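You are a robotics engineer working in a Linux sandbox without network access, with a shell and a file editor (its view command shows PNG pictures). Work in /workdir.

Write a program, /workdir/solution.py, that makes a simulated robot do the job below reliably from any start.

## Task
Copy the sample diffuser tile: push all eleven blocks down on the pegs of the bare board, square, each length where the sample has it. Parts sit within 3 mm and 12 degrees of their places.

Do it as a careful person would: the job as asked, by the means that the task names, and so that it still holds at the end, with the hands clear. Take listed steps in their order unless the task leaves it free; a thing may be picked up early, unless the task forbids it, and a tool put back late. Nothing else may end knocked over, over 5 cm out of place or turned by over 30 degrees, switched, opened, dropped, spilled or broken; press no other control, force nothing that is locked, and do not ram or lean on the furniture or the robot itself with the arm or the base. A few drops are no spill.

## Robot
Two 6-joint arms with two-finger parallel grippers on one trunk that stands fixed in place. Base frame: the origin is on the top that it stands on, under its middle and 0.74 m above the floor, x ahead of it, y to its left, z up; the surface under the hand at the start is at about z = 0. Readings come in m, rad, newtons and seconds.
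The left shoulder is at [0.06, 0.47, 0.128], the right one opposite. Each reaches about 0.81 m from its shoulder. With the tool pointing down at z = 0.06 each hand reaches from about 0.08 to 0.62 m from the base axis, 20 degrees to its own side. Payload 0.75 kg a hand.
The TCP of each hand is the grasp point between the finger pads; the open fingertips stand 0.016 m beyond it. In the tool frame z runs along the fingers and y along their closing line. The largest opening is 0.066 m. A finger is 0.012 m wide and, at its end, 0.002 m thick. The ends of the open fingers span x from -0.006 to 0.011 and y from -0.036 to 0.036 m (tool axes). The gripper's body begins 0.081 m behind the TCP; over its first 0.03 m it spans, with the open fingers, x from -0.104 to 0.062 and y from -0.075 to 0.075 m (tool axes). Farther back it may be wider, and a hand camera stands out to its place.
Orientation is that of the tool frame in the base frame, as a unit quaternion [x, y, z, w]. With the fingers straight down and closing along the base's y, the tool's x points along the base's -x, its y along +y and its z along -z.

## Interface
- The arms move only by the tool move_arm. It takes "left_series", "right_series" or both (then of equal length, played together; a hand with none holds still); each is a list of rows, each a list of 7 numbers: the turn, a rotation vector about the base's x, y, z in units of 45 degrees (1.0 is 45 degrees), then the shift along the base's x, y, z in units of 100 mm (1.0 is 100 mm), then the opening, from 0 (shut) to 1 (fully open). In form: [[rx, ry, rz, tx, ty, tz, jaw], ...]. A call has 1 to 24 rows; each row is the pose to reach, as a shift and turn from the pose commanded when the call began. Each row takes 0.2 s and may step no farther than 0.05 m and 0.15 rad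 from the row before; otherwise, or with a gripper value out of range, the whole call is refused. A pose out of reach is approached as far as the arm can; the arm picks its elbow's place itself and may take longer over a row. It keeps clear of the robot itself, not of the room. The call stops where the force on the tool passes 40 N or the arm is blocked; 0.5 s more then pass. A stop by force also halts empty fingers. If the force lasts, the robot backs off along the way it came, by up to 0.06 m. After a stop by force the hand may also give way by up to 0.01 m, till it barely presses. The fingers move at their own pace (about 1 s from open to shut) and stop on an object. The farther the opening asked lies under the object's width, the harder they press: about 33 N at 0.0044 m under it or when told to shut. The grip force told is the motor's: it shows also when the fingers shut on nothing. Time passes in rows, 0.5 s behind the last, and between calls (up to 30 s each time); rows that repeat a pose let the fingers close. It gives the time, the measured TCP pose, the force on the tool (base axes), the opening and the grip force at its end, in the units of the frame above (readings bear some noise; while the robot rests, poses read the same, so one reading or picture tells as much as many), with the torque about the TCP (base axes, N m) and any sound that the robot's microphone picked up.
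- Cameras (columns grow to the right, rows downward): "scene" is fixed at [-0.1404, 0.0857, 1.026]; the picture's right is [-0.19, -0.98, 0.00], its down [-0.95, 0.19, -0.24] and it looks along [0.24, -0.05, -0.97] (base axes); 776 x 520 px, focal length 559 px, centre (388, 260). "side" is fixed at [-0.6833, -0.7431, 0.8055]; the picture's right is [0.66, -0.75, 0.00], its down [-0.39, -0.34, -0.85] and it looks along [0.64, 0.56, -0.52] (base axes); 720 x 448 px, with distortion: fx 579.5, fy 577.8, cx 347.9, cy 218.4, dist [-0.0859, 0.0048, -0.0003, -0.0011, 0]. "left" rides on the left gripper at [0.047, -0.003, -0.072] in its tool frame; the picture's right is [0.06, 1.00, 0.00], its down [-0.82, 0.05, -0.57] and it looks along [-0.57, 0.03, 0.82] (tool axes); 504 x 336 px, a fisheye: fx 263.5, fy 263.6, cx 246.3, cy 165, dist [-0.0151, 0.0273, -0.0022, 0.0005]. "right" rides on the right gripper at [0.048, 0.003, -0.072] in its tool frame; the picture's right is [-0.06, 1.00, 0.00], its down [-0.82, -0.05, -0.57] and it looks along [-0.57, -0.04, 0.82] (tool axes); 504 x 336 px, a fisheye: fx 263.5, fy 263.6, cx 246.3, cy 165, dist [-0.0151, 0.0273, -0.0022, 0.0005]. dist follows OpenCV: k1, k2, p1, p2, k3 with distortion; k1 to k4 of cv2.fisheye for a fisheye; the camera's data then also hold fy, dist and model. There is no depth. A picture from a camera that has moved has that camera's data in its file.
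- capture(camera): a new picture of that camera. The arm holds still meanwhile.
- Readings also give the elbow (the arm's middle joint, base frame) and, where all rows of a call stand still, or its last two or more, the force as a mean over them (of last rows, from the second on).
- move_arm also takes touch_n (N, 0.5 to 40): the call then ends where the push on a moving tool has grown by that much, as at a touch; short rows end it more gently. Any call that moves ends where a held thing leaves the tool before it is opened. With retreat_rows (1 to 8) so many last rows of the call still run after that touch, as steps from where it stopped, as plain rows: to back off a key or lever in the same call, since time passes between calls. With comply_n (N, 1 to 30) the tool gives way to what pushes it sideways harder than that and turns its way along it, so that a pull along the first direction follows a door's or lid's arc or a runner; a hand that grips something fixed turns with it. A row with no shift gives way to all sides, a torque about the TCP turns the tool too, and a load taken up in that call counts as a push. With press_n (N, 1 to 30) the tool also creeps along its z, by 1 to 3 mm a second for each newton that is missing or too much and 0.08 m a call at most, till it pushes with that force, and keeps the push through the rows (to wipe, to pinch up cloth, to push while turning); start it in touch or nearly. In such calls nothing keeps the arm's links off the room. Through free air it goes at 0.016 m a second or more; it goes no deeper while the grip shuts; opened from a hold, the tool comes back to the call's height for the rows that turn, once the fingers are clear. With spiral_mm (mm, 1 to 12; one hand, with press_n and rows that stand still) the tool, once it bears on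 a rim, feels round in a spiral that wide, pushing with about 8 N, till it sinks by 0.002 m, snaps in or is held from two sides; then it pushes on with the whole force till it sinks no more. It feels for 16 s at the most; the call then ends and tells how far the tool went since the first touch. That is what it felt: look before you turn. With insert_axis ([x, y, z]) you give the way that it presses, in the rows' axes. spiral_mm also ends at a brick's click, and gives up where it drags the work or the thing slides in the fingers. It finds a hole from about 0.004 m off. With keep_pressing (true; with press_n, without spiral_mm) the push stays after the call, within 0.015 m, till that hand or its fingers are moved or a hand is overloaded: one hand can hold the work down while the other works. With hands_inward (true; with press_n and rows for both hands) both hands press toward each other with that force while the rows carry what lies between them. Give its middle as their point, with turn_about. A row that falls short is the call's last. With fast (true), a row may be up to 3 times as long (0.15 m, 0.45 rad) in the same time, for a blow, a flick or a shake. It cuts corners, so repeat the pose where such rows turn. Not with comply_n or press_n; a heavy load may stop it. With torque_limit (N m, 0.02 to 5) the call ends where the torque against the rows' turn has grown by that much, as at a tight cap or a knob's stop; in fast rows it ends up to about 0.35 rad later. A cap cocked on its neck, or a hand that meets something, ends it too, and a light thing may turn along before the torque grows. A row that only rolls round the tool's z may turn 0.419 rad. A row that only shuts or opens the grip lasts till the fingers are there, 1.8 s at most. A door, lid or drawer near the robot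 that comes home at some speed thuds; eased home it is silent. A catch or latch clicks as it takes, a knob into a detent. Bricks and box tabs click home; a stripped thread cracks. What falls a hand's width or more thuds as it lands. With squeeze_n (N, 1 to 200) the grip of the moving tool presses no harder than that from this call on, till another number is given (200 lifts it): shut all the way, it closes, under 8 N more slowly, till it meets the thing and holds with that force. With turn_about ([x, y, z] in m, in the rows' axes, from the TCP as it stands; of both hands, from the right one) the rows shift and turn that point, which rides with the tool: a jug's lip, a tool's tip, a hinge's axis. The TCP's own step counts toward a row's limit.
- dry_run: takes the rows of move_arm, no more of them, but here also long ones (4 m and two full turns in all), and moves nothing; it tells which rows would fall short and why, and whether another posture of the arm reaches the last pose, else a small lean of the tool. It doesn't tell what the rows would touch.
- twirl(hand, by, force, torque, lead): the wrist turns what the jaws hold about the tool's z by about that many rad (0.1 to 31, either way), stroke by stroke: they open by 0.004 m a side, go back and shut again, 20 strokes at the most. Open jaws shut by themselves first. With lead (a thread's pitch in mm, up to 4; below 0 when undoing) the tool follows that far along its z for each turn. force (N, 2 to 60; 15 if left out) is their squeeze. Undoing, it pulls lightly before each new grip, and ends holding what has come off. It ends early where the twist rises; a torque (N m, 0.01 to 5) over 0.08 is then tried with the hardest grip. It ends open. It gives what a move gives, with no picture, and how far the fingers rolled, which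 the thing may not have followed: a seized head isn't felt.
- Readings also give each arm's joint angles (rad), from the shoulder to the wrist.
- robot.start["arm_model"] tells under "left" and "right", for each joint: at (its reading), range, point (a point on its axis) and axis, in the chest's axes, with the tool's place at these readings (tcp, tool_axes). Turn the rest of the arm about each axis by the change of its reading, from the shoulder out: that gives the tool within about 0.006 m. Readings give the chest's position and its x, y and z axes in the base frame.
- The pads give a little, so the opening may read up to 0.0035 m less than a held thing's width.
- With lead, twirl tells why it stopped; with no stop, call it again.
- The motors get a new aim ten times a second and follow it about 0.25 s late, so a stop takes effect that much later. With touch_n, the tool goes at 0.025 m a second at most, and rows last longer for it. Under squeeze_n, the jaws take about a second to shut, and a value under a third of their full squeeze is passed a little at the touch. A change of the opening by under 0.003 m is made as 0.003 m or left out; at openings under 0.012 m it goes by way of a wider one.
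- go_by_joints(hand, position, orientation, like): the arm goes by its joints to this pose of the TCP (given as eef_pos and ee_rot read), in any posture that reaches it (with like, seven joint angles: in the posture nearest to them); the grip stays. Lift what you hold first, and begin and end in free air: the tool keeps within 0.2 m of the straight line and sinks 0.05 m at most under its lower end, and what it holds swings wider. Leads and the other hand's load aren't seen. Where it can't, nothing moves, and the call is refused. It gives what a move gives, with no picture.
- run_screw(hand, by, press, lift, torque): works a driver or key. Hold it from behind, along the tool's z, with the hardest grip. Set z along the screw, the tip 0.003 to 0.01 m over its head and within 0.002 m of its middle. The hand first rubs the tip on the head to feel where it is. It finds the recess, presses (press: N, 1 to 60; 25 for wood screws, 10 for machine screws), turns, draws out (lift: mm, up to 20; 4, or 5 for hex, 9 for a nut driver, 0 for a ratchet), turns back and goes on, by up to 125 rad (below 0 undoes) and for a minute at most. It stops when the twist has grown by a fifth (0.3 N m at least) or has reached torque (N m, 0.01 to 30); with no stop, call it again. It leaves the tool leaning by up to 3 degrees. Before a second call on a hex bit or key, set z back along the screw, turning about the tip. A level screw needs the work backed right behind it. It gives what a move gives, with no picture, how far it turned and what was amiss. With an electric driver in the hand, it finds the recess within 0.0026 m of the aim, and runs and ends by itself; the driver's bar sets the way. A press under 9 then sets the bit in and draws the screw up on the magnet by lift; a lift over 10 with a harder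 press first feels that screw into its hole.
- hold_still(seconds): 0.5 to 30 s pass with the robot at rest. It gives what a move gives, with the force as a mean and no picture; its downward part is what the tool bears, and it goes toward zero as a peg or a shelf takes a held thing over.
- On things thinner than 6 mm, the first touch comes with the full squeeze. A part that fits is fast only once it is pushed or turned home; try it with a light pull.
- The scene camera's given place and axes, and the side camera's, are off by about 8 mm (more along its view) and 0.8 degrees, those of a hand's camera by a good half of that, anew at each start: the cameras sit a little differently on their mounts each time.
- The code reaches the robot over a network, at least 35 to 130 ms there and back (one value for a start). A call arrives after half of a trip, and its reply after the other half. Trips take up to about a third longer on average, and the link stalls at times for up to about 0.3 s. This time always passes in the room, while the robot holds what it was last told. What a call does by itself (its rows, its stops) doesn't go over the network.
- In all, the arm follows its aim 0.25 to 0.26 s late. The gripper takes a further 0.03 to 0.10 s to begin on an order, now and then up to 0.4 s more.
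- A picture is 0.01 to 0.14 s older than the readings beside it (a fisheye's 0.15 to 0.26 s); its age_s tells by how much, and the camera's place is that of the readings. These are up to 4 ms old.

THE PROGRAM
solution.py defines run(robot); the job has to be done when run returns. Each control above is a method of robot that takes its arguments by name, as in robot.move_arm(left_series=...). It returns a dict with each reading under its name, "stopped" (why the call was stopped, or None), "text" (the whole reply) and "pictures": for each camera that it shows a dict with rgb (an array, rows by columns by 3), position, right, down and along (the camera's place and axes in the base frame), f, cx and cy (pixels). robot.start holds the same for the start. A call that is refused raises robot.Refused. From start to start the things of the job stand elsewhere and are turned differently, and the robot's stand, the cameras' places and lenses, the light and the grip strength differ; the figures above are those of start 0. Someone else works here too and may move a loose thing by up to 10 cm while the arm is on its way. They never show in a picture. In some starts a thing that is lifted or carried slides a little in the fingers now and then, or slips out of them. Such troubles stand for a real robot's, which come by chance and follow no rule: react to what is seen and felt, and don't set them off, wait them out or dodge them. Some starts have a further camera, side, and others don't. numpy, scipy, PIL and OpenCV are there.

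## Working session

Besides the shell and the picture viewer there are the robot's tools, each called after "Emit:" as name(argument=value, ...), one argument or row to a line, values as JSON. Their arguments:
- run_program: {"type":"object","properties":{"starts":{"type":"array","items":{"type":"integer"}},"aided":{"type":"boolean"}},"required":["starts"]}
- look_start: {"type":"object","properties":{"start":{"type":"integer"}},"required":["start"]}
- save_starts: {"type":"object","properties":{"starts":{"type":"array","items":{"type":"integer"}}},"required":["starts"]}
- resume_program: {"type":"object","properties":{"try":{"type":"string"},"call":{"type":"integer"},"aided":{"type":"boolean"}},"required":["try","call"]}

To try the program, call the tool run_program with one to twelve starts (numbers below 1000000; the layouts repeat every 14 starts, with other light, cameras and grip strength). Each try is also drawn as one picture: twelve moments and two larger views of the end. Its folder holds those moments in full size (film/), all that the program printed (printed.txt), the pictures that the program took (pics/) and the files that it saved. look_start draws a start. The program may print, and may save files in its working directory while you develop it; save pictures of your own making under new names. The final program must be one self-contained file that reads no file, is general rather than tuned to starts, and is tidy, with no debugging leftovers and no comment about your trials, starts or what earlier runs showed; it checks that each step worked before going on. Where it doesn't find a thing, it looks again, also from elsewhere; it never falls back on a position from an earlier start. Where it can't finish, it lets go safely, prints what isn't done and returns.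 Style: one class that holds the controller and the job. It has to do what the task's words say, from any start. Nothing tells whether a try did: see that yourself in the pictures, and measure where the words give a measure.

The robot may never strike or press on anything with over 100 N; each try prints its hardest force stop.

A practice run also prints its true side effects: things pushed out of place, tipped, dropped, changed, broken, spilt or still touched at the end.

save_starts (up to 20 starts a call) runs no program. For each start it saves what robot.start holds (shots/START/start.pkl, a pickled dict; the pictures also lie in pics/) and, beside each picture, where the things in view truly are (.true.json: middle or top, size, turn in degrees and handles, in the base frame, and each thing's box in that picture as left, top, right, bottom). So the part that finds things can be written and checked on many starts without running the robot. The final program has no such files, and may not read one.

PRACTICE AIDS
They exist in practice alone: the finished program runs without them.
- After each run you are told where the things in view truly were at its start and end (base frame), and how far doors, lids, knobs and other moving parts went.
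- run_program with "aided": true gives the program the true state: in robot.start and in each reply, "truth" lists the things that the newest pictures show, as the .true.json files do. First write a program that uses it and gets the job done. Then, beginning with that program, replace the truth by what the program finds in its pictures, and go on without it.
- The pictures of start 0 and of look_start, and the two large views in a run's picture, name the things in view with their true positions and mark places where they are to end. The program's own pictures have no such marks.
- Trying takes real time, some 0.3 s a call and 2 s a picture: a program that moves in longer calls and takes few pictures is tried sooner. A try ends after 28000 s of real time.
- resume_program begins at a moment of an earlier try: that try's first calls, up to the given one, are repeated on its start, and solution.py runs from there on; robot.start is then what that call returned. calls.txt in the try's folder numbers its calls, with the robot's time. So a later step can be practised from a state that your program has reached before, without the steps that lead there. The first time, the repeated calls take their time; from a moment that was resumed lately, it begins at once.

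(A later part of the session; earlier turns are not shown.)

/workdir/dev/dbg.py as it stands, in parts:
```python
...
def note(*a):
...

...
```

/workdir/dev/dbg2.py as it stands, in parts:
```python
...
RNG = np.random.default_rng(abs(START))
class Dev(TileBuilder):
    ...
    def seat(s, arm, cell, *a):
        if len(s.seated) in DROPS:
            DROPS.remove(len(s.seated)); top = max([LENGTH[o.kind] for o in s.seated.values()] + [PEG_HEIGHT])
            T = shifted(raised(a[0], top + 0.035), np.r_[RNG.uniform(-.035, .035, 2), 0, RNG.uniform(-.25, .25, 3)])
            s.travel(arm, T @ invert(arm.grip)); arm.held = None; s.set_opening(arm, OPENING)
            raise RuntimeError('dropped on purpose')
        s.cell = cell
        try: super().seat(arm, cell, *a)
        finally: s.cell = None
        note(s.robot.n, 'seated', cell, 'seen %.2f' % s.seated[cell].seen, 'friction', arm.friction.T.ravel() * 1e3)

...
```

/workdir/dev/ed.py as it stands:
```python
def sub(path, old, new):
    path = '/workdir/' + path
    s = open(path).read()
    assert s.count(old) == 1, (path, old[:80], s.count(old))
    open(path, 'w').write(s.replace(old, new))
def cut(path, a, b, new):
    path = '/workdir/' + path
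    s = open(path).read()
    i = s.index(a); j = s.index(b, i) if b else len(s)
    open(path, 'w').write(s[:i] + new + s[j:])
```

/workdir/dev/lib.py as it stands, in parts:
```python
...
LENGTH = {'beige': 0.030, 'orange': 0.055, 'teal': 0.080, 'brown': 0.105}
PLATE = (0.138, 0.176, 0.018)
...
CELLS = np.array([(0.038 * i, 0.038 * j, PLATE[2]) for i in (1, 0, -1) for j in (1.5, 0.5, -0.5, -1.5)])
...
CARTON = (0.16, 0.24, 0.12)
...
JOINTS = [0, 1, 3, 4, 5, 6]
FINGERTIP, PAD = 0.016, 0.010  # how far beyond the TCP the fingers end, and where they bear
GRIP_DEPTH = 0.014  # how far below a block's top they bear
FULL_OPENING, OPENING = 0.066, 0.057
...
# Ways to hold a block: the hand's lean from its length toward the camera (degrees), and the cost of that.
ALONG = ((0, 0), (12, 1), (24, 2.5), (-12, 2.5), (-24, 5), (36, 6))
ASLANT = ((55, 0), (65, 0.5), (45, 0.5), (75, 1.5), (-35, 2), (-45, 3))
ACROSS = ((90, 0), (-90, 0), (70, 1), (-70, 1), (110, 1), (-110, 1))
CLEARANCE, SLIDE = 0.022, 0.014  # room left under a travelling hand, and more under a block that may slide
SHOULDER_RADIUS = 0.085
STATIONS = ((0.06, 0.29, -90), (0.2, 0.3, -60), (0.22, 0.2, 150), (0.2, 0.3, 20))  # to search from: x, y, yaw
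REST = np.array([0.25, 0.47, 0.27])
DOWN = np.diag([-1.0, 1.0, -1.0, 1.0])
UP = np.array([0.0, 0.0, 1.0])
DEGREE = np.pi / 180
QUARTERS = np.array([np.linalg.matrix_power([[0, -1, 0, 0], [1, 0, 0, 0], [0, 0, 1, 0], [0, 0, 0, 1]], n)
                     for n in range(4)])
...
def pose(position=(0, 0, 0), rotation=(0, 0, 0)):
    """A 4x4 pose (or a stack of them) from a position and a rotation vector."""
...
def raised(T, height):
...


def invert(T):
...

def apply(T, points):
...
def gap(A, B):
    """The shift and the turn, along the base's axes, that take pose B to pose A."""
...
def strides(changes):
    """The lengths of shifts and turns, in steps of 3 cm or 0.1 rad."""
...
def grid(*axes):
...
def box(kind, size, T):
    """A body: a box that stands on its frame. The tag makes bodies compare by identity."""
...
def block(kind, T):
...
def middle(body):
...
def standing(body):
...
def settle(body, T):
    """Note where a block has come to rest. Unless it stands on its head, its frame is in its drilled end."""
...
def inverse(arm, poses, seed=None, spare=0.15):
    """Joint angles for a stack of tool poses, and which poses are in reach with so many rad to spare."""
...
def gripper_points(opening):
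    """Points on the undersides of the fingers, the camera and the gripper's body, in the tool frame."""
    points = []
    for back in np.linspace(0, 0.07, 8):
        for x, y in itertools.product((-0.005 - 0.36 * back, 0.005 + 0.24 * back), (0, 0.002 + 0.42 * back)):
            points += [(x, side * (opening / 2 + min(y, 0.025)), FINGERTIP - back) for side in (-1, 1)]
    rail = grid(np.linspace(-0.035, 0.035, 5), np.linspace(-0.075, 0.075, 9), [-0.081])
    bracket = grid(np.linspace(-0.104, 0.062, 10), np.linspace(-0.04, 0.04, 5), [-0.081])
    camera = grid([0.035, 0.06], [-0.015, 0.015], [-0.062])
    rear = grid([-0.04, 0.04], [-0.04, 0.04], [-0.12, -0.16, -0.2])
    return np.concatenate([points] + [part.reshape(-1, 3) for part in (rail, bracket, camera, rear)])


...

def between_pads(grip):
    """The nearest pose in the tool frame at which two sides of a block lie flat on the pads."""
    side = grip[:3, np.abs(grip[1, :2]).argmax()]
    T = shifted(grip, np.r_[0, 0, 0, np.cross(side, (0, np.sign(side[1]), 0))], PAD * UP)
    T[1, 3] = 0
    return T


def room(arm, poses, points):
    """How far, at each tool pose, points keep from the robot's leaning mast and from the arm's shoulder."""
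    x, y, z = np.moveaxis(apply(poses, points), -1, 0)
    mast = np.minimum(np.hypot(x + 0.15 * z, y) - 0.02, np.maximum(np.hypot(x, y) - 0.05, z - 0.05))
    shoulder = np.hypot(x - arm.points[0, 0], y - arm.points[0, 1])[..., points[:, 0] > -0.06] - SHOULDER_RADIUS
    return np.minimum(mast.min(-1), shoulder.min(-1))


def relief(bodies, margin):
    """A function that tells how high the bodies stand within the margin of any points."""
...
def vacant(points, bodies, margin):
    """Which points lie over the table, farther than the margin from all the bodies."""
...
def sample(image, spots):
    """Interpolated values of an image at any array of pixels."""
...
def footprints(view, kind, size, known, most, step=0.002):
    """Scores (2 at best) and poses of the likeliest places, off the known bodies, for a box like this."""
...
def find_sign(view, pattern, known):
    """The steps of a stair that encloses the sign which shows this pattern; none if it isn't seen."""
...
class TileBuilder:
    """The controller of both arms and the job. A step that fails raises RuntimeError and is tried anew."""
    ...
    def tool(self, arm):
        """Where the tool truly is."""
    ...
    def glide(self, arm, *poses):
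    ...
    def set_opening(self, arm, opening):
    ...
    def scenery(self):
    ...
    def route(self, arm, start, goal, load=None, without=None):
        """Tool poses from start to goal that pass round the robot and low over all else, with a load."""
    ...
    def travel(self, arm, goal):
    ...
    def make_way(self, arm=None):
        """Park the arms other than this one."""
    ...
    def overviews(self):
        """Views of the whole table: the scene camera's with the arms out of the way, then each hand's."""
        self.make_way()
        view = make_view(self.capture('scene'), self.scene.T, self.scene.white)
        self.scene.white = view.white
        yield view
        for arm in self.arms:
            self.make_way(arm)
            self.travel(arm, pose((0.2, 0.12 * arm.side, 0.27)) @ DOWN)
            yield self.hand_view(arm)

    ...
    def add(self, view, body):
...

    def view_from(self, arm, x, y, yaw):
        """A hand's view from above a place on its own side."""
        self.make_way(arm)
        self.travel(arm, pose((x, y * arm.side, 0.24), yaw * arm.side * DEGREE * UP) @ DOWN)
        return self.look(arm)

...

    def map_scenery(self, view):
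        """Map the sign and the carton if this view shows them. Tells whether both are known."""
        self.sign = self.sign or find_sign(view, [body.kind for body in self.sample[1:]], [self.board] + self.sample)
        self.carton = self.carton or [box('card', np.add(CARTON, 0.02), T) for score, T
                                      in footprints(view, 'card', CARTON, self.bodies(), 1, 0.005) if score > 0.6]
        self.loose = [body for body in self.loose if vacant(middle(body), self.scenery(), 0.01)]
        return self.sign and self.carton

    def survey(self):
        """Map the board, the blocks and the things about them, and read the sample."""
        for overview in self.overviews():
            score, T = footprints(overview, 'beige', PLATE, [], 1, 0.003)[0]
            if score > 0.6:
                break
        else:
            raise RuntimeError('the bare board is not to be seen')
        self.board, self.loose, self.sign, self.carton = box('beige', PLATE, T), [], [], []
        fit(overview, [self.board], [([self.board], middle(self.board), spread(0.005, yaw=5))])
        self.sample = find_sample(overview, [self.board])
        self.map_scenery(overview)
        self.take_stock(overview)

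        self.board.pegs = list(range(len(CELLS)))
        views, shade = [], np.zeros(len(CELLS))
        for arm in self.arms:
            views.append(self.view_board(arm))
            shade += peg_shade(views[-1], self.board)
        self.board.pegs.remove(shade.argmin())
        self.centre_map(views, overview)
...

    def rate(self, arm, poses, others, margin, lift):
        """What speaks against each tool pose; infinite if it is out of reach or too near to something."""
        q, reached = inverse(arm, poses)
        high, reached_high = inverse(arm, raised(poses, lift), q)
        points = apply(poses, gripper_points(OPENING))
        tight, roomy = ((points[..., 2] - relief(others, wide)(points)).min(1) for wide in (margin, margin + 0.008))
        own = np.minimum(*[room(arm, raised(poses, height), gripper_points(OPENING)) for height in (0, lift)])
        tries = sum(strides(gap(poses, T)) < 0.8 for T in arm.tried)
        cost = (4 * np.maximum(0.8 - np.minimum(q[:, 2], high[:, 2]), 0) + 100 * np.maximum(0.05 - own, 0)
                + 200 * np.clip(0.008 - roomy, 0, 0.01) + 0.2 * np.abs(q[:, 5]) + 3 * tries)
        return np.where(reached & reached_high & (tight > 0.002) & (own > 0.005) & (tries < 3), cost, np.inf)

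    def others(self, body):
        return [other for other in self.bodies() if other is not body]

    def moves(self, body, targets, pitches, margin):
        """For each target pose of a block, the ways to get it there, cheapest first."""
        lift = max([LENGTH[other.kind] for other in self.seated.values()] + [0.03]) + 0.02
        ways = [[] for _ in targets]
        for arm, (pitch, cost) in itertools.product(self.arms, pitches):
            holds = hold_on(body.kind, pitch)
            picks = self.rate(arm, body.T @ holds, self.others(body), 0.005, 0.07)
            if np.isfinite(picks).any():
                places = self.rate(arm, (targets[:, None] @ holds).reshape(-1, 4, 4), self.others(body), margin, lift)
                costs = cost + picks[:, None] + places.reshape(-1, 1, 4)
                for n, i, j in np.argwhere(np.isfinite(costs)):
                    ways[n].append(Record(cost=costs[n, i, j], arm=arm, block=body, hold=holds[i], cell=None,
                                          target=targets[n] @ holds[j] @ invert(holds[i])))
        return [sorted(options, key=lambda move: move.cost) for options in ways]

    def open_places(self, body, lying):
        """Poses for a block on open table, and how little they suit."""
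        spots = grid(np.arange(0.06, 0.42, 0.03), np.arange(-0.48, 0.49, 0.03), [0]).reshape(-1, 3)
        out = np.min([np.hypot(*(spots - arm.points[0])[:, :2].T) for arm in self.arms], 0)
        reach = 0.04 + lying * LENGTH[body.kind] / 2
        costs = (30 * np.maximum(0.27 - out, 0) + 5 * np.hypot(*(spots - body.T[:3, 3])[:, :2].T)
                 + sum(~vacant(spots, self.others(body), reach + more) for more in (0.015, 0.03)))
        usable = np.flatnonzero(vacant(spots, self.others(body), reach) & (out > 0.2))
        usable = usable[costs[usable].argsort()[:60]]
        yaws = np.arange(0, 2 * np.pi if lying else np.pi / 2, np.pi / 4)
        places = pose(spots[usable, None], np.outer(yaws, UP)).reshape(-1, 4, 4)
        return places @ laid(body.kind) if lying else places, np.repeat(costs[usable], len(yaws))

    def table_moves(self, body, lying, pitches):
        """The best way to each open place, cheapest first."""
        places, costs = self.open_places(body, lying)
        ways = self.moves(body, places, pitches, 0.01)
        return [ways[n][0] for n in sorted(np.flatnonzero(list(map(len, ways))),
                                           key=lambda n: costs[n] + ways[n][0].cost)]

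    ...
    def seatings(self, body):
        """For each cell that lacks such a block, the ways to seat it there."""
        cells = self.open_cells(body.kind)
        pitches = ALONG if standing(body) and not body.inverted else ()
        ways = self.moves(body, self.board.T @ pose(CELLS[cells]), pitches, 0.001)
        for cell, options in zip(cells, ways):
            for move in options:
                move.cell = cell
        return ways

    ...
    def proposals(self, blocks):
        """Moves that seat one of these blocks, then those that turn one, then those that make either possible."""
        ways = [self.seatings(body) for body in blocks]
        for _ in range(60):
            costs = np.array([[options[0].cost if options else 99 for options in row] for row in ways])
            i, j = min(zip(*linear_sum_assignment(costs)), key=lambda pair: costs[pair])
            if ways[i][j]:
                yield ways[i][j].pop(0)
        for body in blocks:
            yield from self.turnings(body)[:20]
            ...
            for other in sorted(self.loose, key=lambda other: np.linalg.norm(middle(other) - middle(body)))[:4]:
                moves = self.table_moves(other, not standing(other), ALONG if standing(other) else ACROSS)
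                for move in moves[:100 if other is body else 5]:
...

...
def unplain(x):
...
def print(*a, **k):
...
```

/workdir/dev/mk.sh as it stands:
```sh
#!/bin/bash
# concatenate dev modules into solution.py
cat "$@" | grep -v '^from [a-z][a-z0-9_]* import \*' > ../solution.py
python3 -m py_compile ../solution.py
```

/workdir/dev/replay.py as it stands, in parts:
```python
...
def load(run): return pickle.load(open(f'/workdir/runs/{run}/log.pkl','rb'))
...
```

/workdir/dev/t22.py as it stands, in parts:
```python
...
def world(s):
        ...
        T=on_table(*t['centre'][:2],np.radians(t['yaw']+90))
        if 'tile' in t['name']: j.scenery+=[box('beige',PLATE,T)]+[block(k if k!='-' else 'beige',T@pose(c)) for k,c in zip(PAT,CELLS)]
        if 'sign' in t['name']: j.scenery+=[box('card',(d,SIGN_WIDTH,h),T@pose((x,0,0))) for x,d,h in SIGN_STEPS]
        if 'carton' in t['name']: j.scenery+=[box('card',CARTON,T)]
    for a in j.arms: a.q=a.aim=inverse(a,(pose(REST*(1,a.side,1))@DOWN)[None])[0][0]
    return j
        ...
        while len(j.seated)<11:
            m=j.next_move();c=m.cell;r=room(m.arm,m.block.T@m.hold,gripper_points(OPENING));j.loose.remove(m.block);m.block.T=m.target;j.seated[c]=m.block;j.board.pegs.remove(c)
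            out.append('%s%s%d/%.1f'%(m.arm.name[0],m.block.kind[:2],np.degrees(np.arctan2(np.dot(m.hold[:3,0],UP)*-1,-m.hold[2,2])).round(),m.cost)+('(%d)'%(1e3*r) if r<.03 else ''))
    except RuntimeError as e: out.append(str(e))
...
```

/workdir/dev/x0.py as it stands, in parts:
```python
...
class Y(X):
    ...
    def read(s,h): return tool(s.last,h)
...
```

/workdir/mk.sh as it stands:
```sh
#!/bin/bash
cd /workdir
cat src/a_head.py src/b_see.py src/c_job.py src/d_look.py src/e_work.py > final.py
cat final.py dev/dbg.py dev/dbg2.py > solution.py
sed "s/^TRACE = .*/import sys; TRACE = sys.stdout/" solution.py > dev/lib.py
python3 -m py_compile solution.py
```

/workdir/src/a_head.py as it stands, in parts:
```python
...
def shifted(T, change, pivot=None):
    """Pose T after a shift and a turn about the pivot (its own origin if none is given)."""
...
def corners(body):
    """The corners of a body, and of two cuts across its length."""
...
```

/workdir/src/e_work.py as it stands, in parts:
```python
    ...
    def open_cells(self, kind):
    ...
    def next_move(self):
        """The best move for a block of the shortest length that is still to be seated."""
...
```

```bash
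cd /workdir; cp -r src src_v3; cat > dev/e1.py <<'E'
from ed import *
A,B,C,D,W=('src/%s.py'%n for n in ('a_head','b_see','c_job','d_look','e_work'))
sub(A,"""ALONG = ((0, 0), (12, 1), (24, 2.5), (-12, 2.5), (-24, 5), (36, 6))
ASLANT = ((55, 0), (65, 0.5), (45, 0.5), (75, 1.5), (-35, 2), (-45, 3))
ACROSS = ((90, 0), (-90, 0), (70, 1), (-70, 1), (110, 1), (-110, 1))
""","""ALONG = ((0, 0), (12, 1), (24, 2.5), (-12, 2.5), (-24, 5), (36, 6))
ASLANT = ((55, 0), (65, 0.5), (45, 0.5), (75, 1.5), (-35, 2), (-45, 3))
STEEP = ((48, 7), (60, 8), (-36, 7), (-48, 8))
ACROSS = tuple((side * (90 + lean), abs(lean) / 15) for side in (1, -1) for lean in range(-45, 46, 15))
""")
cut(A,"    rail = grid(","def between_pads",'''    layers = [-0.081, -0.111]
    rail = grid(np.linspace(-0.035, 0.035, 4), [-0.075, -0.055, 0.055, 0.075], layers)
    bracket = grid(np.linspace(-0.104, 0.062, 8), np.linspace(-0.04, 0.04, 4), layers)
    camera = grid([0.035, 0.06], [-0.015, 0.015], [-0.062])
    wrist = grid(*[np.linspace(-0.04, 0.04, 4)] * 2, np.arange(-0.135, -0.24, -0.025))
    wrist = wrist[np.abs(wrist[..., :2]).max(-1) > 0.03]
    return np.concatenate([points] + [part.reshape(-1, 3) for part in (rail, bracket, camera, wrist)])


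def holds_on(kind, leans, anywhere=False):
    """Sets of four tool poses, in a block's frame, that grip it with these leans, and the cost of each set.

    The pads bear near the top; if anywhere will do, also less deep and, from the side, at the middle or foot.
    """
    top, ways = LENGTH[kind] - GRIP_DEPTH, []
    for pitch, cost in leans:
        heights = (LENGTH[kind] / 2, top, GRIP_DEPTH) if leans is ACROSS else (top,)
        for height, short in itertools.product(heights, (0, 0.007) if anywhere else (0,)):
            if (LENGTH[kind] - height) * np.cos(pitch * DEGREE) < 0.045 > -height * np.cos(pitch * DEGREE):
                T = pose(height * UP) @ DOWN @ pose(rotation=(0, -pitch * DEGREE, 0)) @ pose(-(PAD + short) * UP)
                ways.append((QUARTERS @ T, cost + 40 * abs(height - heights[0]) + 300 * short))
    return map(np.array, zip(*ways))


''')
sub(A,"""np.minimum(np.hypot(x + 0.15 * z, y) - 0.02, np.maximum(np.hypot(x, y) - 0.05, z - 0.05))""",
"""np.minimum(np.hypot(x + 0.17 * z, y) - 0.013, np.maximum(np.hypot(x, y) - 0.038, z - 0.096))""")
sub(A,"""STATIONS = ((0.06, 0.29, -90), (0.2, 0.3, -60), (0.22, 0.2, 150), (0.2, 0.3, 20))  # to search from: x, y, yaw
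""","""# Places to look from, for the left hand: x, y, yaw and lean ahead.
AHEAD = (0.24, 0.33, 0, 35)
STATIONS = ((0.06, 0.29, -90, 0), (0.2, 0.3, -60, 0), (0.22, 0.2, 150, 0), (0.2, 0.3, 20, 0), AHEAD)
""")
sub(D,'''    def view_from(self, arm, x, y, yaw):
        """A hand's view from above a place on its own side."""
        self.make_way(arm)
        self.travel(arm, pose((x, y * arm.side, 0.24), yaw * arm.side * DEGREE * UP) @ DOWN)
''','''    def view_from(self, arm, x, y, yaw, lean):
        """A hand's view from above a place on its own side."""
        self.make_way(arm)
        place = pose((x, y * arm.side, 0.25), yaw * arm.side * DEGREE * UP)
        self.travel(arm, place @ pose(rotation=(0, -lean * DEGREE, 0)) @ DOWN)
''')
cut(D,"    def map_scenery","    def survey",'''    def map_scenery(self, views):
        """Map the sign from the first of the views that shows it, and the carton from the best."""
        known, pattern = [self.board] + self.sample, [body.kind for body in self.sample[1:]]
        self.sign = next(filter(None, (find_sign(view, pattern, known) for view in views)), [])
        score, T = max((footprints(view, 'card', CARTON, known + self.sign, 1, 0.005)[0] for view in views),
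                       key=lambda pair: pair[0])
        self.carton = [box('card', np.add(CARTON, (0.04, 0.04, 0.02)), T)] * int(score > 0.4)
        self.loose = [body for body in self.loose if vacant(middle(body), self.scenery(), 0)]

''')
sub(D,"        self.map_scenery(overview)\n","        self.map_scenery([overview])\n")
sub(D,"""        self.make_way()
        any(map(self.map_scenery, itertools.chain(views, map(self.hand_view, self.arms))))
""","""        self.map_scenery([overview] + [self.view_from(arm, *AHEAD) for arm in self.arms[::-1]])
""")
cut(W,"    def rate(","    def others",'''    def rate(self, arm, poses, others, margin, lift):
        """What speaks against each tool pose; infinite if it is out of reach or too near to something."""
        gripper, costs = gripper_points(OPENING), np.full(len(poses), np.inf)
        points = apply(poses, gripper)
        clear = (points[..., 2] - relief(others, margin)(points)).min(1) > 0.002
        if clear.any():
            poses, points = poses[clear], points[clear]
            q, reached = inverse(arm, poses)
            high, reached_high = inverse(arm, raised(poses, lift), q)
            spare = (points[..., 2] - relief(others, margin + 0.008)(points)).min(1)
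            own = np.minimum(*[room(arm, raised(poses, height), gripper) for height in (0, lift)])
            stretched = np.maximum(0.8 - np.minimum(q[:, 2], high[:, 2]), 0)
            cramped = np.maximum(np.maximum(q[:, 2] - 2.3, 0.7 - np.minimum(q[:, 4], high[:, 4])), 0)
            tries = sum(strides(gap(poses, T)) < 0.8 for T in arm.tried)
            cost = (4 * stretched + 10 * cramped + 100 * np.maximum(0.055 - own, 0)
                    + 200 * np.clip(0.008 - spare, 0, 0.01) + 0.2 * np.abs(q[:, 5]) + 3 * tries)
            costs[clear] = np.where(reached & reached_high & (cramped < 0.35) & (own > 0) & (tries < 3), cost, np.inf)
        return costs

''')
cut(W,"    def moves(","    def open_places",'''    def moves(self, body, targets, leans, margin, anywhere=False):
        """For each target pose of a block, the ways to get it there, cheapest first."""
        lift = max([LENGTH[other.kind] for other in self.seated.values()] + [0.03]) + 0.02
        ways, others = [[] for _ in targets], self.others(body)
        sets, set_costs = holds_on(body.kind, leans, anywhere)
        for arm in self.arms:
            picks = self.rate(arm, (body.T @ sets).reshape(-1, 4, 4), others, 0.005, 0.07).reshape(-1, 4)
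            picks += set_costs[:, None]
            for k in picks.min(1).argsort()[:min(np.isfinite(picks).any(1).sum(), 6)]:
                places = self.rate(arm, (targets[:, None] @ sets[k]).reshape(-1, 4, 4), others, margin, lift)
                costs = picks[k, :, None] + places.reshape(-1, 1, 4)
                for n, i, j in np.argwhere(np.isfinite(costs)):
                    ways[n].append(Record(cost=costs[n, i, j], arm=arm, block=body, hold=sets[k, i], cell=None,
                                          target=targets[n] @ sets[k, j] @ invert(sets[k, i])))
        return [sorted(options, key=lambda move: move.cost) for options in ways]

''')
sub(W,"""                 + sum(~vacant(spots, self.others(body), reach + more) for more in (0.015, 0.03)))
""","""                 + sum(~vacant(spots, self.others(body), reach + more) for more in (0.015, 0.03))
                 + sum(~vacant(spots, self.sign + self.carton, reach + more) for more in (0.04, 0.08)))
""")
sub(W,'''    def table_moves(self, body, lying, pitches):
        """The best way to each open place, cheapest first."""
        places, costs = self.open_places(body, lying)
        ways = self.moves(body, places, pitches, 0.01)
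''','''    def table_moves(self, body, lying, leans, anywhere=False):
        """The best way to each open place, cheapest first."""
        places, costs = self.open_places(body, lying)
        ways = self.moves(body, places, leans, 0.01, anywhere)
''')
sub(W,"""        pitches = ALONG if standing(body) and not body.inverted else ()
        ways = self.moves(body, self.board.T @ pose(CELLS[cells]), pitches, 0.001)
""","""        if body.inverted or not standing(body):
            return [[] for _ in cells]
        ways = self.moves(body, self.board.T @ pose(CELLS[cells]), ALONG, 0.001)
""")
sub(W,"ALONG if standing(other) else ACROSS)","ALONG + STEEP if standing(other) else ACROSS, True)")
sub('dev/t22.py',"j.scenery+=[box('beige',PLATE,T)]","j.sample=[box('beige',PLATE,T)]")
sub('dev/t22.py',"j.scenery+=[box('card',(d","j.sign=[box('card',(d")
sub('dev/t22.py',"j.scenery+=[box('card',CARTON,T)]","j.carton=[box('card',np.add(CARTON,(.04,.04,.02)),T)]")
sub('dev/t22.py',"('(%d)'%(1e3*r) if r<.03 else '')","('(%d)'%(1e3*r) if r<.03 else '')+('[%.1f]'%q2 if q2>2.2 else '')")
sub('dev/t22.py',"c=m.cell;","c=m.cell;q2=inverse(m.arm,(m.block.T@m.hold)[None])[0][0,2];")
E
cd dev; sed -i "s/j.scenery+=\[box('beige',PLATE,T)\]/j.scenery+=[box('beige',PLATE,T)]/" t22.py; python3 e1.py; cd ..; ./mk.sh; cd dev; python3 t22.py
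```

```text
0 0 lbe0/2.8[2.4] lbe0/2.9[2.4] rbe24/6.8[2.4] rbe0/7.0[2.5] lor0/0.3[2.3] ror0/2.9[2.3] lte0/0.1 rte0/0.3 rte0/1.6[2.4] rbr0/0.2 lbr0/4.8(16) 5.6
1 0 lbe0/2.3[2.3] lbe0/2.8 rbe0/6.8[2.5] rbe24/8.0[2.5] ror0/1.3[2.4] lor-12/8.3(27) lte0/0.2[2.3] rte0/0.2[2.2] rte0/1.6 lbr0/0.0 rbr0/0.8 5.8Traceback (most recent call last):
  File "/workdir/dev/t22.py", line 26, in <module>
    m=j.next_move();c=m.cell;q2=inverse(m.arm,(m.block.T@m.hold)[None])[0][0,2];r=room(m.arm,m.block.T@m.hold,gripper_points(OPENING));j.loose.remove(m.block);m.block.T=m.target;j.seated[c]=m.block;j.board.pegs.remove(c)
                                                                                                                                                                                                      ~~~~~~~~~~~~~~~~~~~^^^
ValueError: list.remove(x): x not in list
```

```bash
cd /workdir/dev; python3 - <<'E'
from ed import *
sub('src/e_work.py',"np.maximum(q[:, 2] - 2.3, 0.7 - np.minimum(q[:, 4], high[:, 4]))","np.maximum(q[:, 2] - 2.45, 0.6 - np.minimum(q[:, 4], high[:, 4]))")
sub('src/e_work.py',"(cramped < 0.35)","(cramped < 0.25)")
sub('dev/t22.py',"j.loose.remove(m.block);m.block.T=m.target;j.seated[c]=m.block;j.board.pegs.remove(c)\n","out+=['MOVE%s'%(m.block.T[:2,3]*1e3).round()]*(c is None);m.block.T=m.target\n            if c is not None: j.loose.remove(m.block);j.seated[c]=m.block;j.board.pegs.remove(c)\n")
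sub('dev/t22.py',"q2>2.2","q2>2.45")
E
cd ..; ./mk.sh; cd dev; python3 t22.py; grep -h "== move" ../runs/023_start2/trace.txt
```

```text
0 0 lbe0/2.1 lbe0/2.3 rbe0/5.5[2.5] rbe24/5.7 lor0/0.3 ror0/2.9 lte0/0.1 rte0/0.2 rte0/1.0 rbr0/0.2 lbr0/4.8(16) 5.7
1 0 lbe0/2.3 lbe0/2.8 rbe0/5.3[2.5] rbe24/6.5[2.5] ror0/0.2 lor-12/8.3(27) lte0/0.2 rte0/0.2 rte0/1.6 lbr0/0.0 rbr0/0.8 5.7
2 0 lbe0/2.4 rbe12/5.8[2.5] rbe12/5.6[2.6] lbe0/11.3(11)[2.7] ror12/1.7 lor12/4.2 lte0/0.1 rte0/0.5 rte0/2.0 lbr0/0.0 rbr12/1.6 5.8
3 0 lbe0/2.3 lbe0/3.9[2.5] rbe12/8.6[2.6] rbe-12/11.4[2.6] ror0/0.2 lor0/5.4(16) rte0/0.0 lte0/0.9 rte0/2.2 rbr0/0.2 lbr12/1.2 5.6
4 0 rbe0/2.4[2.5] lbe12/3.4 lbe0/3.4 rbe-12/7.8[2.6] ror12/2.4[2.5] lor0/3.7 lte0/0.1 rte0/0.3 rte0/0.3 rbr0/0.1 lbr12/1.2 6.2
5 0 lbe0/2.8 rbe12/4.6[2.5] lbe24/7.4[2.5] rbe0/7.7(20)[2.7] ror0/0.3 lor12/4.9 lte0/0.1 rte0/0.3 rte0/2.3 rbr0/0.0 lbr12/1.2 5.7
6 0 lbe0/2.3[2.5] rbe0/5.8[2.6] rbe-24/8.1 lbe-12/8.9[2.6] ror0/0.2 lor12/4.8 rte0/0.1 lte0/0.1 rte0/0.2 rbr0/0.6 lbr12/4.0(25) 5.6
7 0 lbe0/2.2 rbe0/4.4 rbe-24/7.4 lbe-12/7.8[2.5] ror0/1.1[2.5] lor0/5.2(15) rte0/0.1 rte0/0.3 lte0/1.3 rbr0/0.1 lbr12/1.3 5.5
8 0 lbe0/2.2 lbe0/4.0 rbe0/7.9[2.6] rbe-12/10.6(28)[2.6] ror0/0.2 lor24/5.8 lte0/0.1 rte0/0.4 rte0/2.5 rbr0/0.1 lbr12/1.2 6.0
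9 0 lbe0/2.2 lbe0/2.5 rbe0/3.4[2.5] rbe12/5.8[2.6] ror0/2.0[2.5] lor12/2.2 lte0/0.1 rte0/0.4 rte0/0.4 rbr0/0.2 lbr0/4.6(23) 6.0
10 0 lbe0/2.4[2.5] lbe0/2.5 rbe0/3.1 rbe-12/11.1(13)[2.6] ror-12/3.6[2.5] lor12/3.9 lte0/0.3 rte0/0.4 rte0/1.0 rbr0/0.1 lbr12/1.2 5.3
11 0 lbe0/3.6 rbe12/3.8[2.5] lbe0/4.0[2.5] rbe12/6.8[2.5] ror0/0.3 lor12/3.7[2.5] lte0/0.1 rte0/0.2 rte-12/3.9 lbr0/0.1 rbr0/0.2 5.5
12 0 rbe0/4.2[2.5] lbe0/7.1(27)[2.7] lbe24/7.6 rbe24/7.8[2.5] ror0/0.2 lor0/2.2 rte0/0.0 lte0/0.6 rte0/2.7 lbr0/0.1 rbr12/1.2 6.2
13 0 rbe0/2.6 rbe0/2.9[2.5] lbe-12/5.6 lbe-24/7.2 lor0/0.8 ror0/1.1[2.5] lte0/0.2 rte0/0.4 rte0/0.5 rbr0/0.1 lbr12/5.1(16) 6.0
== move left beige [322.17 280.46] cell 4 cost 2.2 pitch 0 1.1s
== move right beige [  91.84 -258.43] cell 11 cost 2.5 pitch 0 0.8s
== move right beige [ 158.96 -230.51] cell 9 cost 2.8 pitch 0 0.6s
== move left beige [123.46 315.22] cell 1 cost 7.5 pitch 0 0.4s
== move left beige [123.36 313.24] cell 1 cost 10.3 pitch 0 0.3s
== move right orange [ 178.02 -303.13] cell 3 cost 0.6 pitch 0 0.7s
== move left orange [ 38.36 120.52] cell 8 cost 1.2 pitch 0 0.5s
== move left teal [252.24 235.96] cell 0 cost 0.1 pitch 0 0.9s
== move right teal [  -7.4  -171.99] cell 10 cost 0.4 pitch 0 0.7s
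== move right teal [ 136.88 -137.17] cell 7 cost 1.4 pitch 0 0.3s
== move left brown [140.28 247.93] cell 5 cost 0.0 pitch 0 0.6s
== move right brown [ 204.46 -130.29] cell 2 cost 1.8 pitch 12 0.4s
```

```bash
cd /workdir/dev; grep -A12 "123.46 315.22" ../runs/023_start2/trace.txt | cut -c1-230; cat > t50.py <<'E'
from replay import *
ok=[];bad=[]
for p in sorted(glob.glob('/workdir/runs/02[1-6]*')):
    try: D=load(os.path.basename(p))
    except Exception: continue
    for i,(n,kw,r) in enumerate(D['log']):
        if n=='move_arm':
            a='left' if 'left_series' in kw else 'right'; q=np.array(r[a+'_joint angles'])[JOINTS]
            (bad if "robot's body" in r['text'] else ok).append((q[2],os.path.basename(p),i,a,q,r[a+'_eef_pos']))
builtins.print(np.histogram([o[0] for o in ok],np.arange(2.3,2.9,.05)))
for b in bad: builtins.print(b)
for b in sorted(ok,key=lambda o:-o[0])[:14]: builtins.print('ok',b)
E
python3 t50.py
```

```text
== move left beige [123.46 315.22] cell 1 cost 7.5 pitch 0 0.4s
85 l m 0.98/292 b0.07 E [11.2 -6.1  2.1 -1.2 -1.4  3. ] pick err [ 7.39  0.25 71.23  0.27 -0.14  1.32] seen 1.00 hole 0.02 F [0. 0. 1.] 0.1s
87 l m 0.92/294 b0.00 E [11.4 -6.9  2.1 -1.3 -1.1  2.9] pick err [ 0.28  0.54 30.78  0.03  0.57  0.55] seen 1.00 hole 0.02 F [1. 1. 1.] 0.1s
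88 move_arm ["left hand out of reach, approached as far as the arm can: row 2 (row 2: the arm would meet the robot's body; short by 0.007 m and 0.0 rad)"]
Trouble: the left arm was stopped on its way
93 stock [('br', 206, -133, 52), ('or', 178, -302, 27), ('te', -7, -172, 40), ('te', 137, -138, 40), ('br', 139, 244, 53), ('or', 38, 120, 27), ('te', 251, 235, 40), ('be', 123, 313, 15)]
== move left beige [123.36 313.24] cell 1 cost 10.3 pitch 0 0.3s
97 l m 0.98/286 b0.00 E [11.  -7.6  2.6 -1.3 -1.6  2.7] pick err [-0.07 -1.54 69.32  0.49 -0.39 -0.14] seen 1.00 hole 0.01 F [-0.  0.  0.] 0.1s
99 l m 0.86/297 b0.00 E [11.4 -7.7  2.3 -1.7 -0.6  2.7] pick err [ 0.36 -0.35 30.39 -0.52  0.63 -0.15] seen 0.99 hole 0.01 F [-2.  0.  2.] 0.1s
101 l m 0.90/383 b0.00 E [10.8 -8.6  2.  -1.4 -1.   2.6] pick err [-0.59 -1.11  0.25  0.34  0.   -0.55] seen 0.98 hole -0.00 F [ 1. -0.  1.] 0.1s
102 gripped 0.0354 30.3
105 l m 0.96/384 b0.95 E [ 7.8 -3.4  1.8 -2.  -1.4  2.5] off [ 0.35 -0.22] z 52.1 tilt 0.7 yaw 0.2 | held 0.79 foot [ 0.4   0.41 25.68] F [-1.  2. -1.] 1.9s
    steer 1.0 -1.0 z 33.0
(array([134, 177, 139, 103, 126,  96,  80,  64,  30,   3,   2,   0]), array([2.3 , 2.35, 2.4 , 2.45, 2.5 , 2.55, 2.6 , 2.65, 2.7 , 2.75, 2.8 , 2.85, 2.9 ]))
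(np.float64(2.611), '021_start3', 41, 'right', array([ 0.58, -0.35,  2.61, -0.07,  0.94,  2.12]), [0.2101, -0.3846, 0.0408])
(np.float64(2.606), '021_start3', 65, 'right', array([ 0.58, -0.38,  2.61, -0.08,  0.98,  2.12]), [0.2097, -0.3875, 0.0467])
(np.float64(2.606), '021_start3', 89, 'right', array([ 0.58, -0.38,  2.61, -0.08,  0.98,  2.12]), [0.2097, -0.388, 0.0468])
(np.float64(2.599), '021_start3', 143, 'right', array([ 0.57, -0.36,  2.6 , -0.08,  0.98,  2.1 ]), [0.2108, -0.3892, 0.046])
(np.float64(2.665), '021_start5', 41, 'left', array([ 1.19, -0.42,  2.67,  0.01,  0.91,  0.7 ]), [0.1182, 0.3168, 0.0395])
(np.float64(2.67), '021_start5', 50, 'left', array([ 1.2 , -0.41,  2.67,  0.01,  0.89,  0.7 ]), [0.118, 0.3154, 0.0365])
(np.float64(2.667), '021_start5', 59, 'left', array([ 1.2 , -0.43,  2.67,  0.01,  0.91,  0.7 ]), [0.1184, 0.3173, 0.0397])
(np.float64(2.67), '021_start5', 68, 'left', array([ 1.2 , -0.42,  2.67,  0.01,  0.9 ,  0.7 ]), [0.1174, 0.3167, 0.0384])
(np.float64(2.693), '023_start2', 88, 'left', array([ 1.23, -0.41,  2.69,  0.01,  0.89, -2.64]), [0.111, 0.3222, 0.0311])
(np.float64(2.751), '023_start7', 196, 'left', array([ 0.96, -0.45,  2.75, -0.18,  0.44, -2.8 ]), [0.2009, 0.2946, 0.0402])
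(np.float64(2.628), '024_start23', 350, 'right', array([ 0.41, -0.17,  2.63,  0.66,  1.03,  0.71]), [0.1635, -0.3106, 0.0365])
(np.float64(2.637), '024_start23', 371, 'right', array([ 0.56, -0.22,  2.64,  0.54,  0.9 ,  0.93]), [0.1651, -0.3097, 0.0274])
(np.float64(2.688), '025_start30', 92, 'left', array([ 1.22, -0.4 ,  2.69,  0.01,  0.89, -2.65]), [0.1119, 0.3225, 0.0309])
(np.float64(2.728), '026_start42', 221, 'left', array([ 0.37, -0.37,  2.73,  0.79,  0.3 ,  1.97]), [0.2911, 0.3361, 0.0516])
ok (np.float64(2.831), '021_start6', 98, 'right', array([ 1.44, -0.46,  2.83,  0.52,  0.43, -0.91]), [0.0468, -0.2617, 0.0278])
ok (np.float64(2.829), '021_start6', 96, 'right', array([ 1.44, -0.46,  2.83,  0.52,  0.43, -0.9 ]), [0.045, -0.262, 0.0282])
ok (np.float64(2.779), '021_start6', 94, 'right', array([ 1.45, -0.59,  2.78,  0.39,  0.59, -0.75]), [0.0431, -0.2641, 0.0564])
ok (np.float64(2.761), '021_start3', 197, 'right', array([ 0.73, -0.42,  2.76, -0.29,  0.7 ,  0.86]), [0.2126, -0.3817, 0.0232])
ok (np.float64(2.761), '021_start3', 199, 'right', array([ 0.73, -0.42,  2.76, -0.29,  0.69,  0.86]), [0.2121, -0.3823, 0.0222])
ok (np.float64(2.738), '026_start33', 191, 'right', array([ 0.92, -0.2 ,  2.74, -1.16,  0.48, -1.18]), [0.272, -0.3314, 0.0198])
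ok (np.float64(2.738), '026_start33', 193, 'right', array([ 0.92, -0.2 ,  2.74, -1.15,  0.48, -1.2 ]), [0.2714, -0.3318, 0.0192])
ok (np.float64(2.735), '026_start33', 189, 'right', array([ 0.91, -0.21,  2.73, -1.16,  0.47, -1.19]), [0.2744, -0.3307, 0.0226])
ok (np.float64(2.731), '021_start8', 100, 'right', array([ 0.69, -0.39,  2.73,  0.27,  0.66, -1.15]), [0.1836, -0.3265, 0.0242])
ok (np.float64(2.731), '021_start8', 122, 'right', array([ 1.92, -0.42,  2.73,  0.  ,  0.78, -0.03]), [0.0039, -0.3166, 0.0249])
ok (np.float64(2.73), '021_start8', 118, 'right', array([ 1.91, -0.41,  2.73, -0.01,  0.8 , -0.03]), [0.0078, -0.3189, 0.0225])
ok (np.float64(2.73), '021_start8', 120, 'right', array([ 1.92, -0.42,  2.73, -0.  ,  0.78, -0.03]), [0.0051, -0.3156, 0.0246])
ok (np.float64(2.728), '026_start42', 321, 'left', array([ 0.55, -0.19,  2.73,  1.4 ,  0.1 ,  1.5 ]), [0.29, 0.306, 0.0204])
ok (np.float64(2.728), '026_start42', 323, 'left', array([ 0.53, -0.18,  2.73,  1.58,  0.12,  1.31]), [0.2924, 0.3053, 0.0209])
```

```bash
cd /workdir/dev; python3 - <<'E'
from ed import *
sub('src/e_work.py',"(cramped < 0.25)","(cramped < 0.3)")
E
cd ..; ./mk.sh; cd dev; cat > t51.py <<'E'
from replay import *
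class Fk:
    Refused=Exception
    def dry_run(s,**k): return {'text':'every row is in reach'}
for run in sys.argv[1:]:
    D=load(run)
    j=TileBuilder.__new__(TileBuilder); vars(j).update(unplain(D['end'])); j.robot=Fk()
    j.make_way=lambda arm=None:None
    for a in j.arms: a.tried=[]
    kind=next(filter(j.open_cells,LENGTH))
    builtins.print(run,[(b.kind,(middle(b)*1e3).round(),b.T[:3,2].round(1),b.inverted) for b in j.loose if b.kind==kind])
    for step in range(6):
        t=time.time()
        try: m=j.next_move()
        except RuntimeError as e: builtins.print(e,time.time()-t); break
        P=m.block.T@m.hold
        builtins.print('  ',m.arm.name,m.block.kind,(middle(m.block)*1e3).round(),'cell',m.cell,'cost %.1f'%m.cost,'lean %.0f'%np.degrees(np.arccos(-P[2,2])),'pad',(apply(m.hold,[PAD*UP])[0]*1e3).round(),'to',(m.target[:3,3]*1e3).round(),m.target[:3,2].round(1),'%.1fs'%(time.time()-t))
        settle(m.block,m.target); m.block.tumbled=False
        if m.cell is not None:
            j.loose.remove(m.block);j.seated[m.cell]=m.block;j.board.pegs.remove(m.cell)
            if not j.open_cells(kind): break
E
python3 t51.py 026_start22 026_start33 026_start42
```

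```text
026_start22 [('beige', array([143., -75.,  36.]), array([-0.6, -0.8,  0. ]), False)]
   left beige [143. -75.  36.] cell None cost 3.7 lean 1 pad [ 0.  7. 15.] to [139. 221.  18.] [ 0.7 -0.7  0. ] 14.0s
   left beige [150. 210.  18.] cell None cost 2.6 lean 35 pad [ 0.  0. 16.] to [150. 210.   0.] [-0.  0.  1.] 1.0s
   left beige [150. 210.  15.] cell 9 cost 4.9 lean 0 pad [ 0.  0. 16.] to [114. -51.  18.] [ 0. -0.  1.] 0.3s
026_start33 [('orange', array([ 36., -79.,  18.]), array([ 0.1, -1. , -0. ]), False)]
   left orange [ 36. -79.  18.] cell None cost 7.7 lean 0 pad [-7.  0. 28.] to [ 79. 229.  18.] [-0.7 -0.7  0. ] 5.3s
   left orange [ 60. 210.  18.] cell None cost 2.9 lean 35 pad [ 0.  0. 41.] to [ 60. 210.   0.] [0. 0. 1.] 1.4s
   left orange [ 60. 210.  28.] cell 8 cost 2.6 lean 12 pad [ 0.  0. 41.] to [125.   6.  18.] [-0. -0.  1.] 0.3s
026_start42 [('beige', array([ 61., -50.,  15.]), array([ 0., -0.,  1.]), True)]
   left beige [ 61. -50.  15.] cell None cost 8.0 lean 0 pad [ 0.  0. 16.] to [270. 120.   0.] [0. 0. 1.] 4.2s
   left beige [270. 120.  15.] cell None cost 1.1 lean 45 pad [ 0.  0. 16.] to [315. 150.  18.] [1. 0. 0.] 1.4s
   left beige [330. 150.  18.] cell None cost 0.3 lean 0 pad [ 0.  0. 15.] to [330. 135.  18.] [0. 1. 0.] 5.6s
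   left beige [330. 150.  18.] cell None cost 0.8 lean 35 pad [ 0.  0. 16.] to [330. 120.   0.] [ 0. -0.  1.] 1.2s
   left beige [330. 120.  15.] cell 9 cost 5.3 lean 12 pad [ 0.  0. 16.] to [116.  -5.  18.] [ 0. -0.  1.] 0.3s
```

```bash
cd /workdir/dev; python3 - <<'E'
from ed import *
A='src/a_head.py'
sub(A,"for lean in range(-45, 46, 15))","for lean in range(-30, 31, 15))")
cut(A,"    top, ways = LENGTH[kind]","def between_pads",'''    top, ways = LENGTH[kind] - GRIP_DEPTH, []
    heights = (LENGTH[kind] / 2, top, GRIP_DEPTH) if leans == ACROSS else (top,)
    for (pitch, cost), height, short in itertools.product(leans, heights, (0, 0.007) if anywhere else (0,)):
        T = pose(height * UP) @ DOWN @ pose(rotation=(0, -pitch * DEGREE, 0)) @ pose(-(PAD + short) * UP)
        ways.append((QUARTERS @ T, cost + 40 * abs(height - heights[0]) + 300 * short))
    return map(np.array, zip(*ways))


''')
cut('dev/dbg2.py' if 'dropped on purpose' in open('/workdir/dev/dbg2.py').read() else 'dev/dbg.py',"            T = shifted(raised(a[0], top + 0.035)","            raise RuntimeError('dropped on purpose')",'''            goal = raised(a[0], top + 0.035) @ invert(arm.grip)
            way = s.route(arm, s.tool(arm), goal, apply(arm.grip @ invert(arm.held.T), corners(arm.held)))
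            k = int(RNG.choice([3, 6, 10, 15, 25, 35, 41])); note('drop at', k)
            s.glide(arm, *way[:k + 1])
            try: s.glide(arm, shifted(s.tool(arm), np.r_[RNG.uniform(-.015, .015, 2), 0.012, RNG.uniform(-.3, .3, 3)]))
            except RuntimeError: pass
            arm.held = None; s.set_opening(arm, OPENING)
''')
E
echo "{22:[0,2,4,6,9], 33:[1,3,5,7,10], 42:[0,1,2,3,4], 20:[1,3,5,8,10]}" > drops.txt; cd ..; ./mk.sh; grep -n "hold_on" -r src dev/dbg*.py
```

```text
(no output)
```

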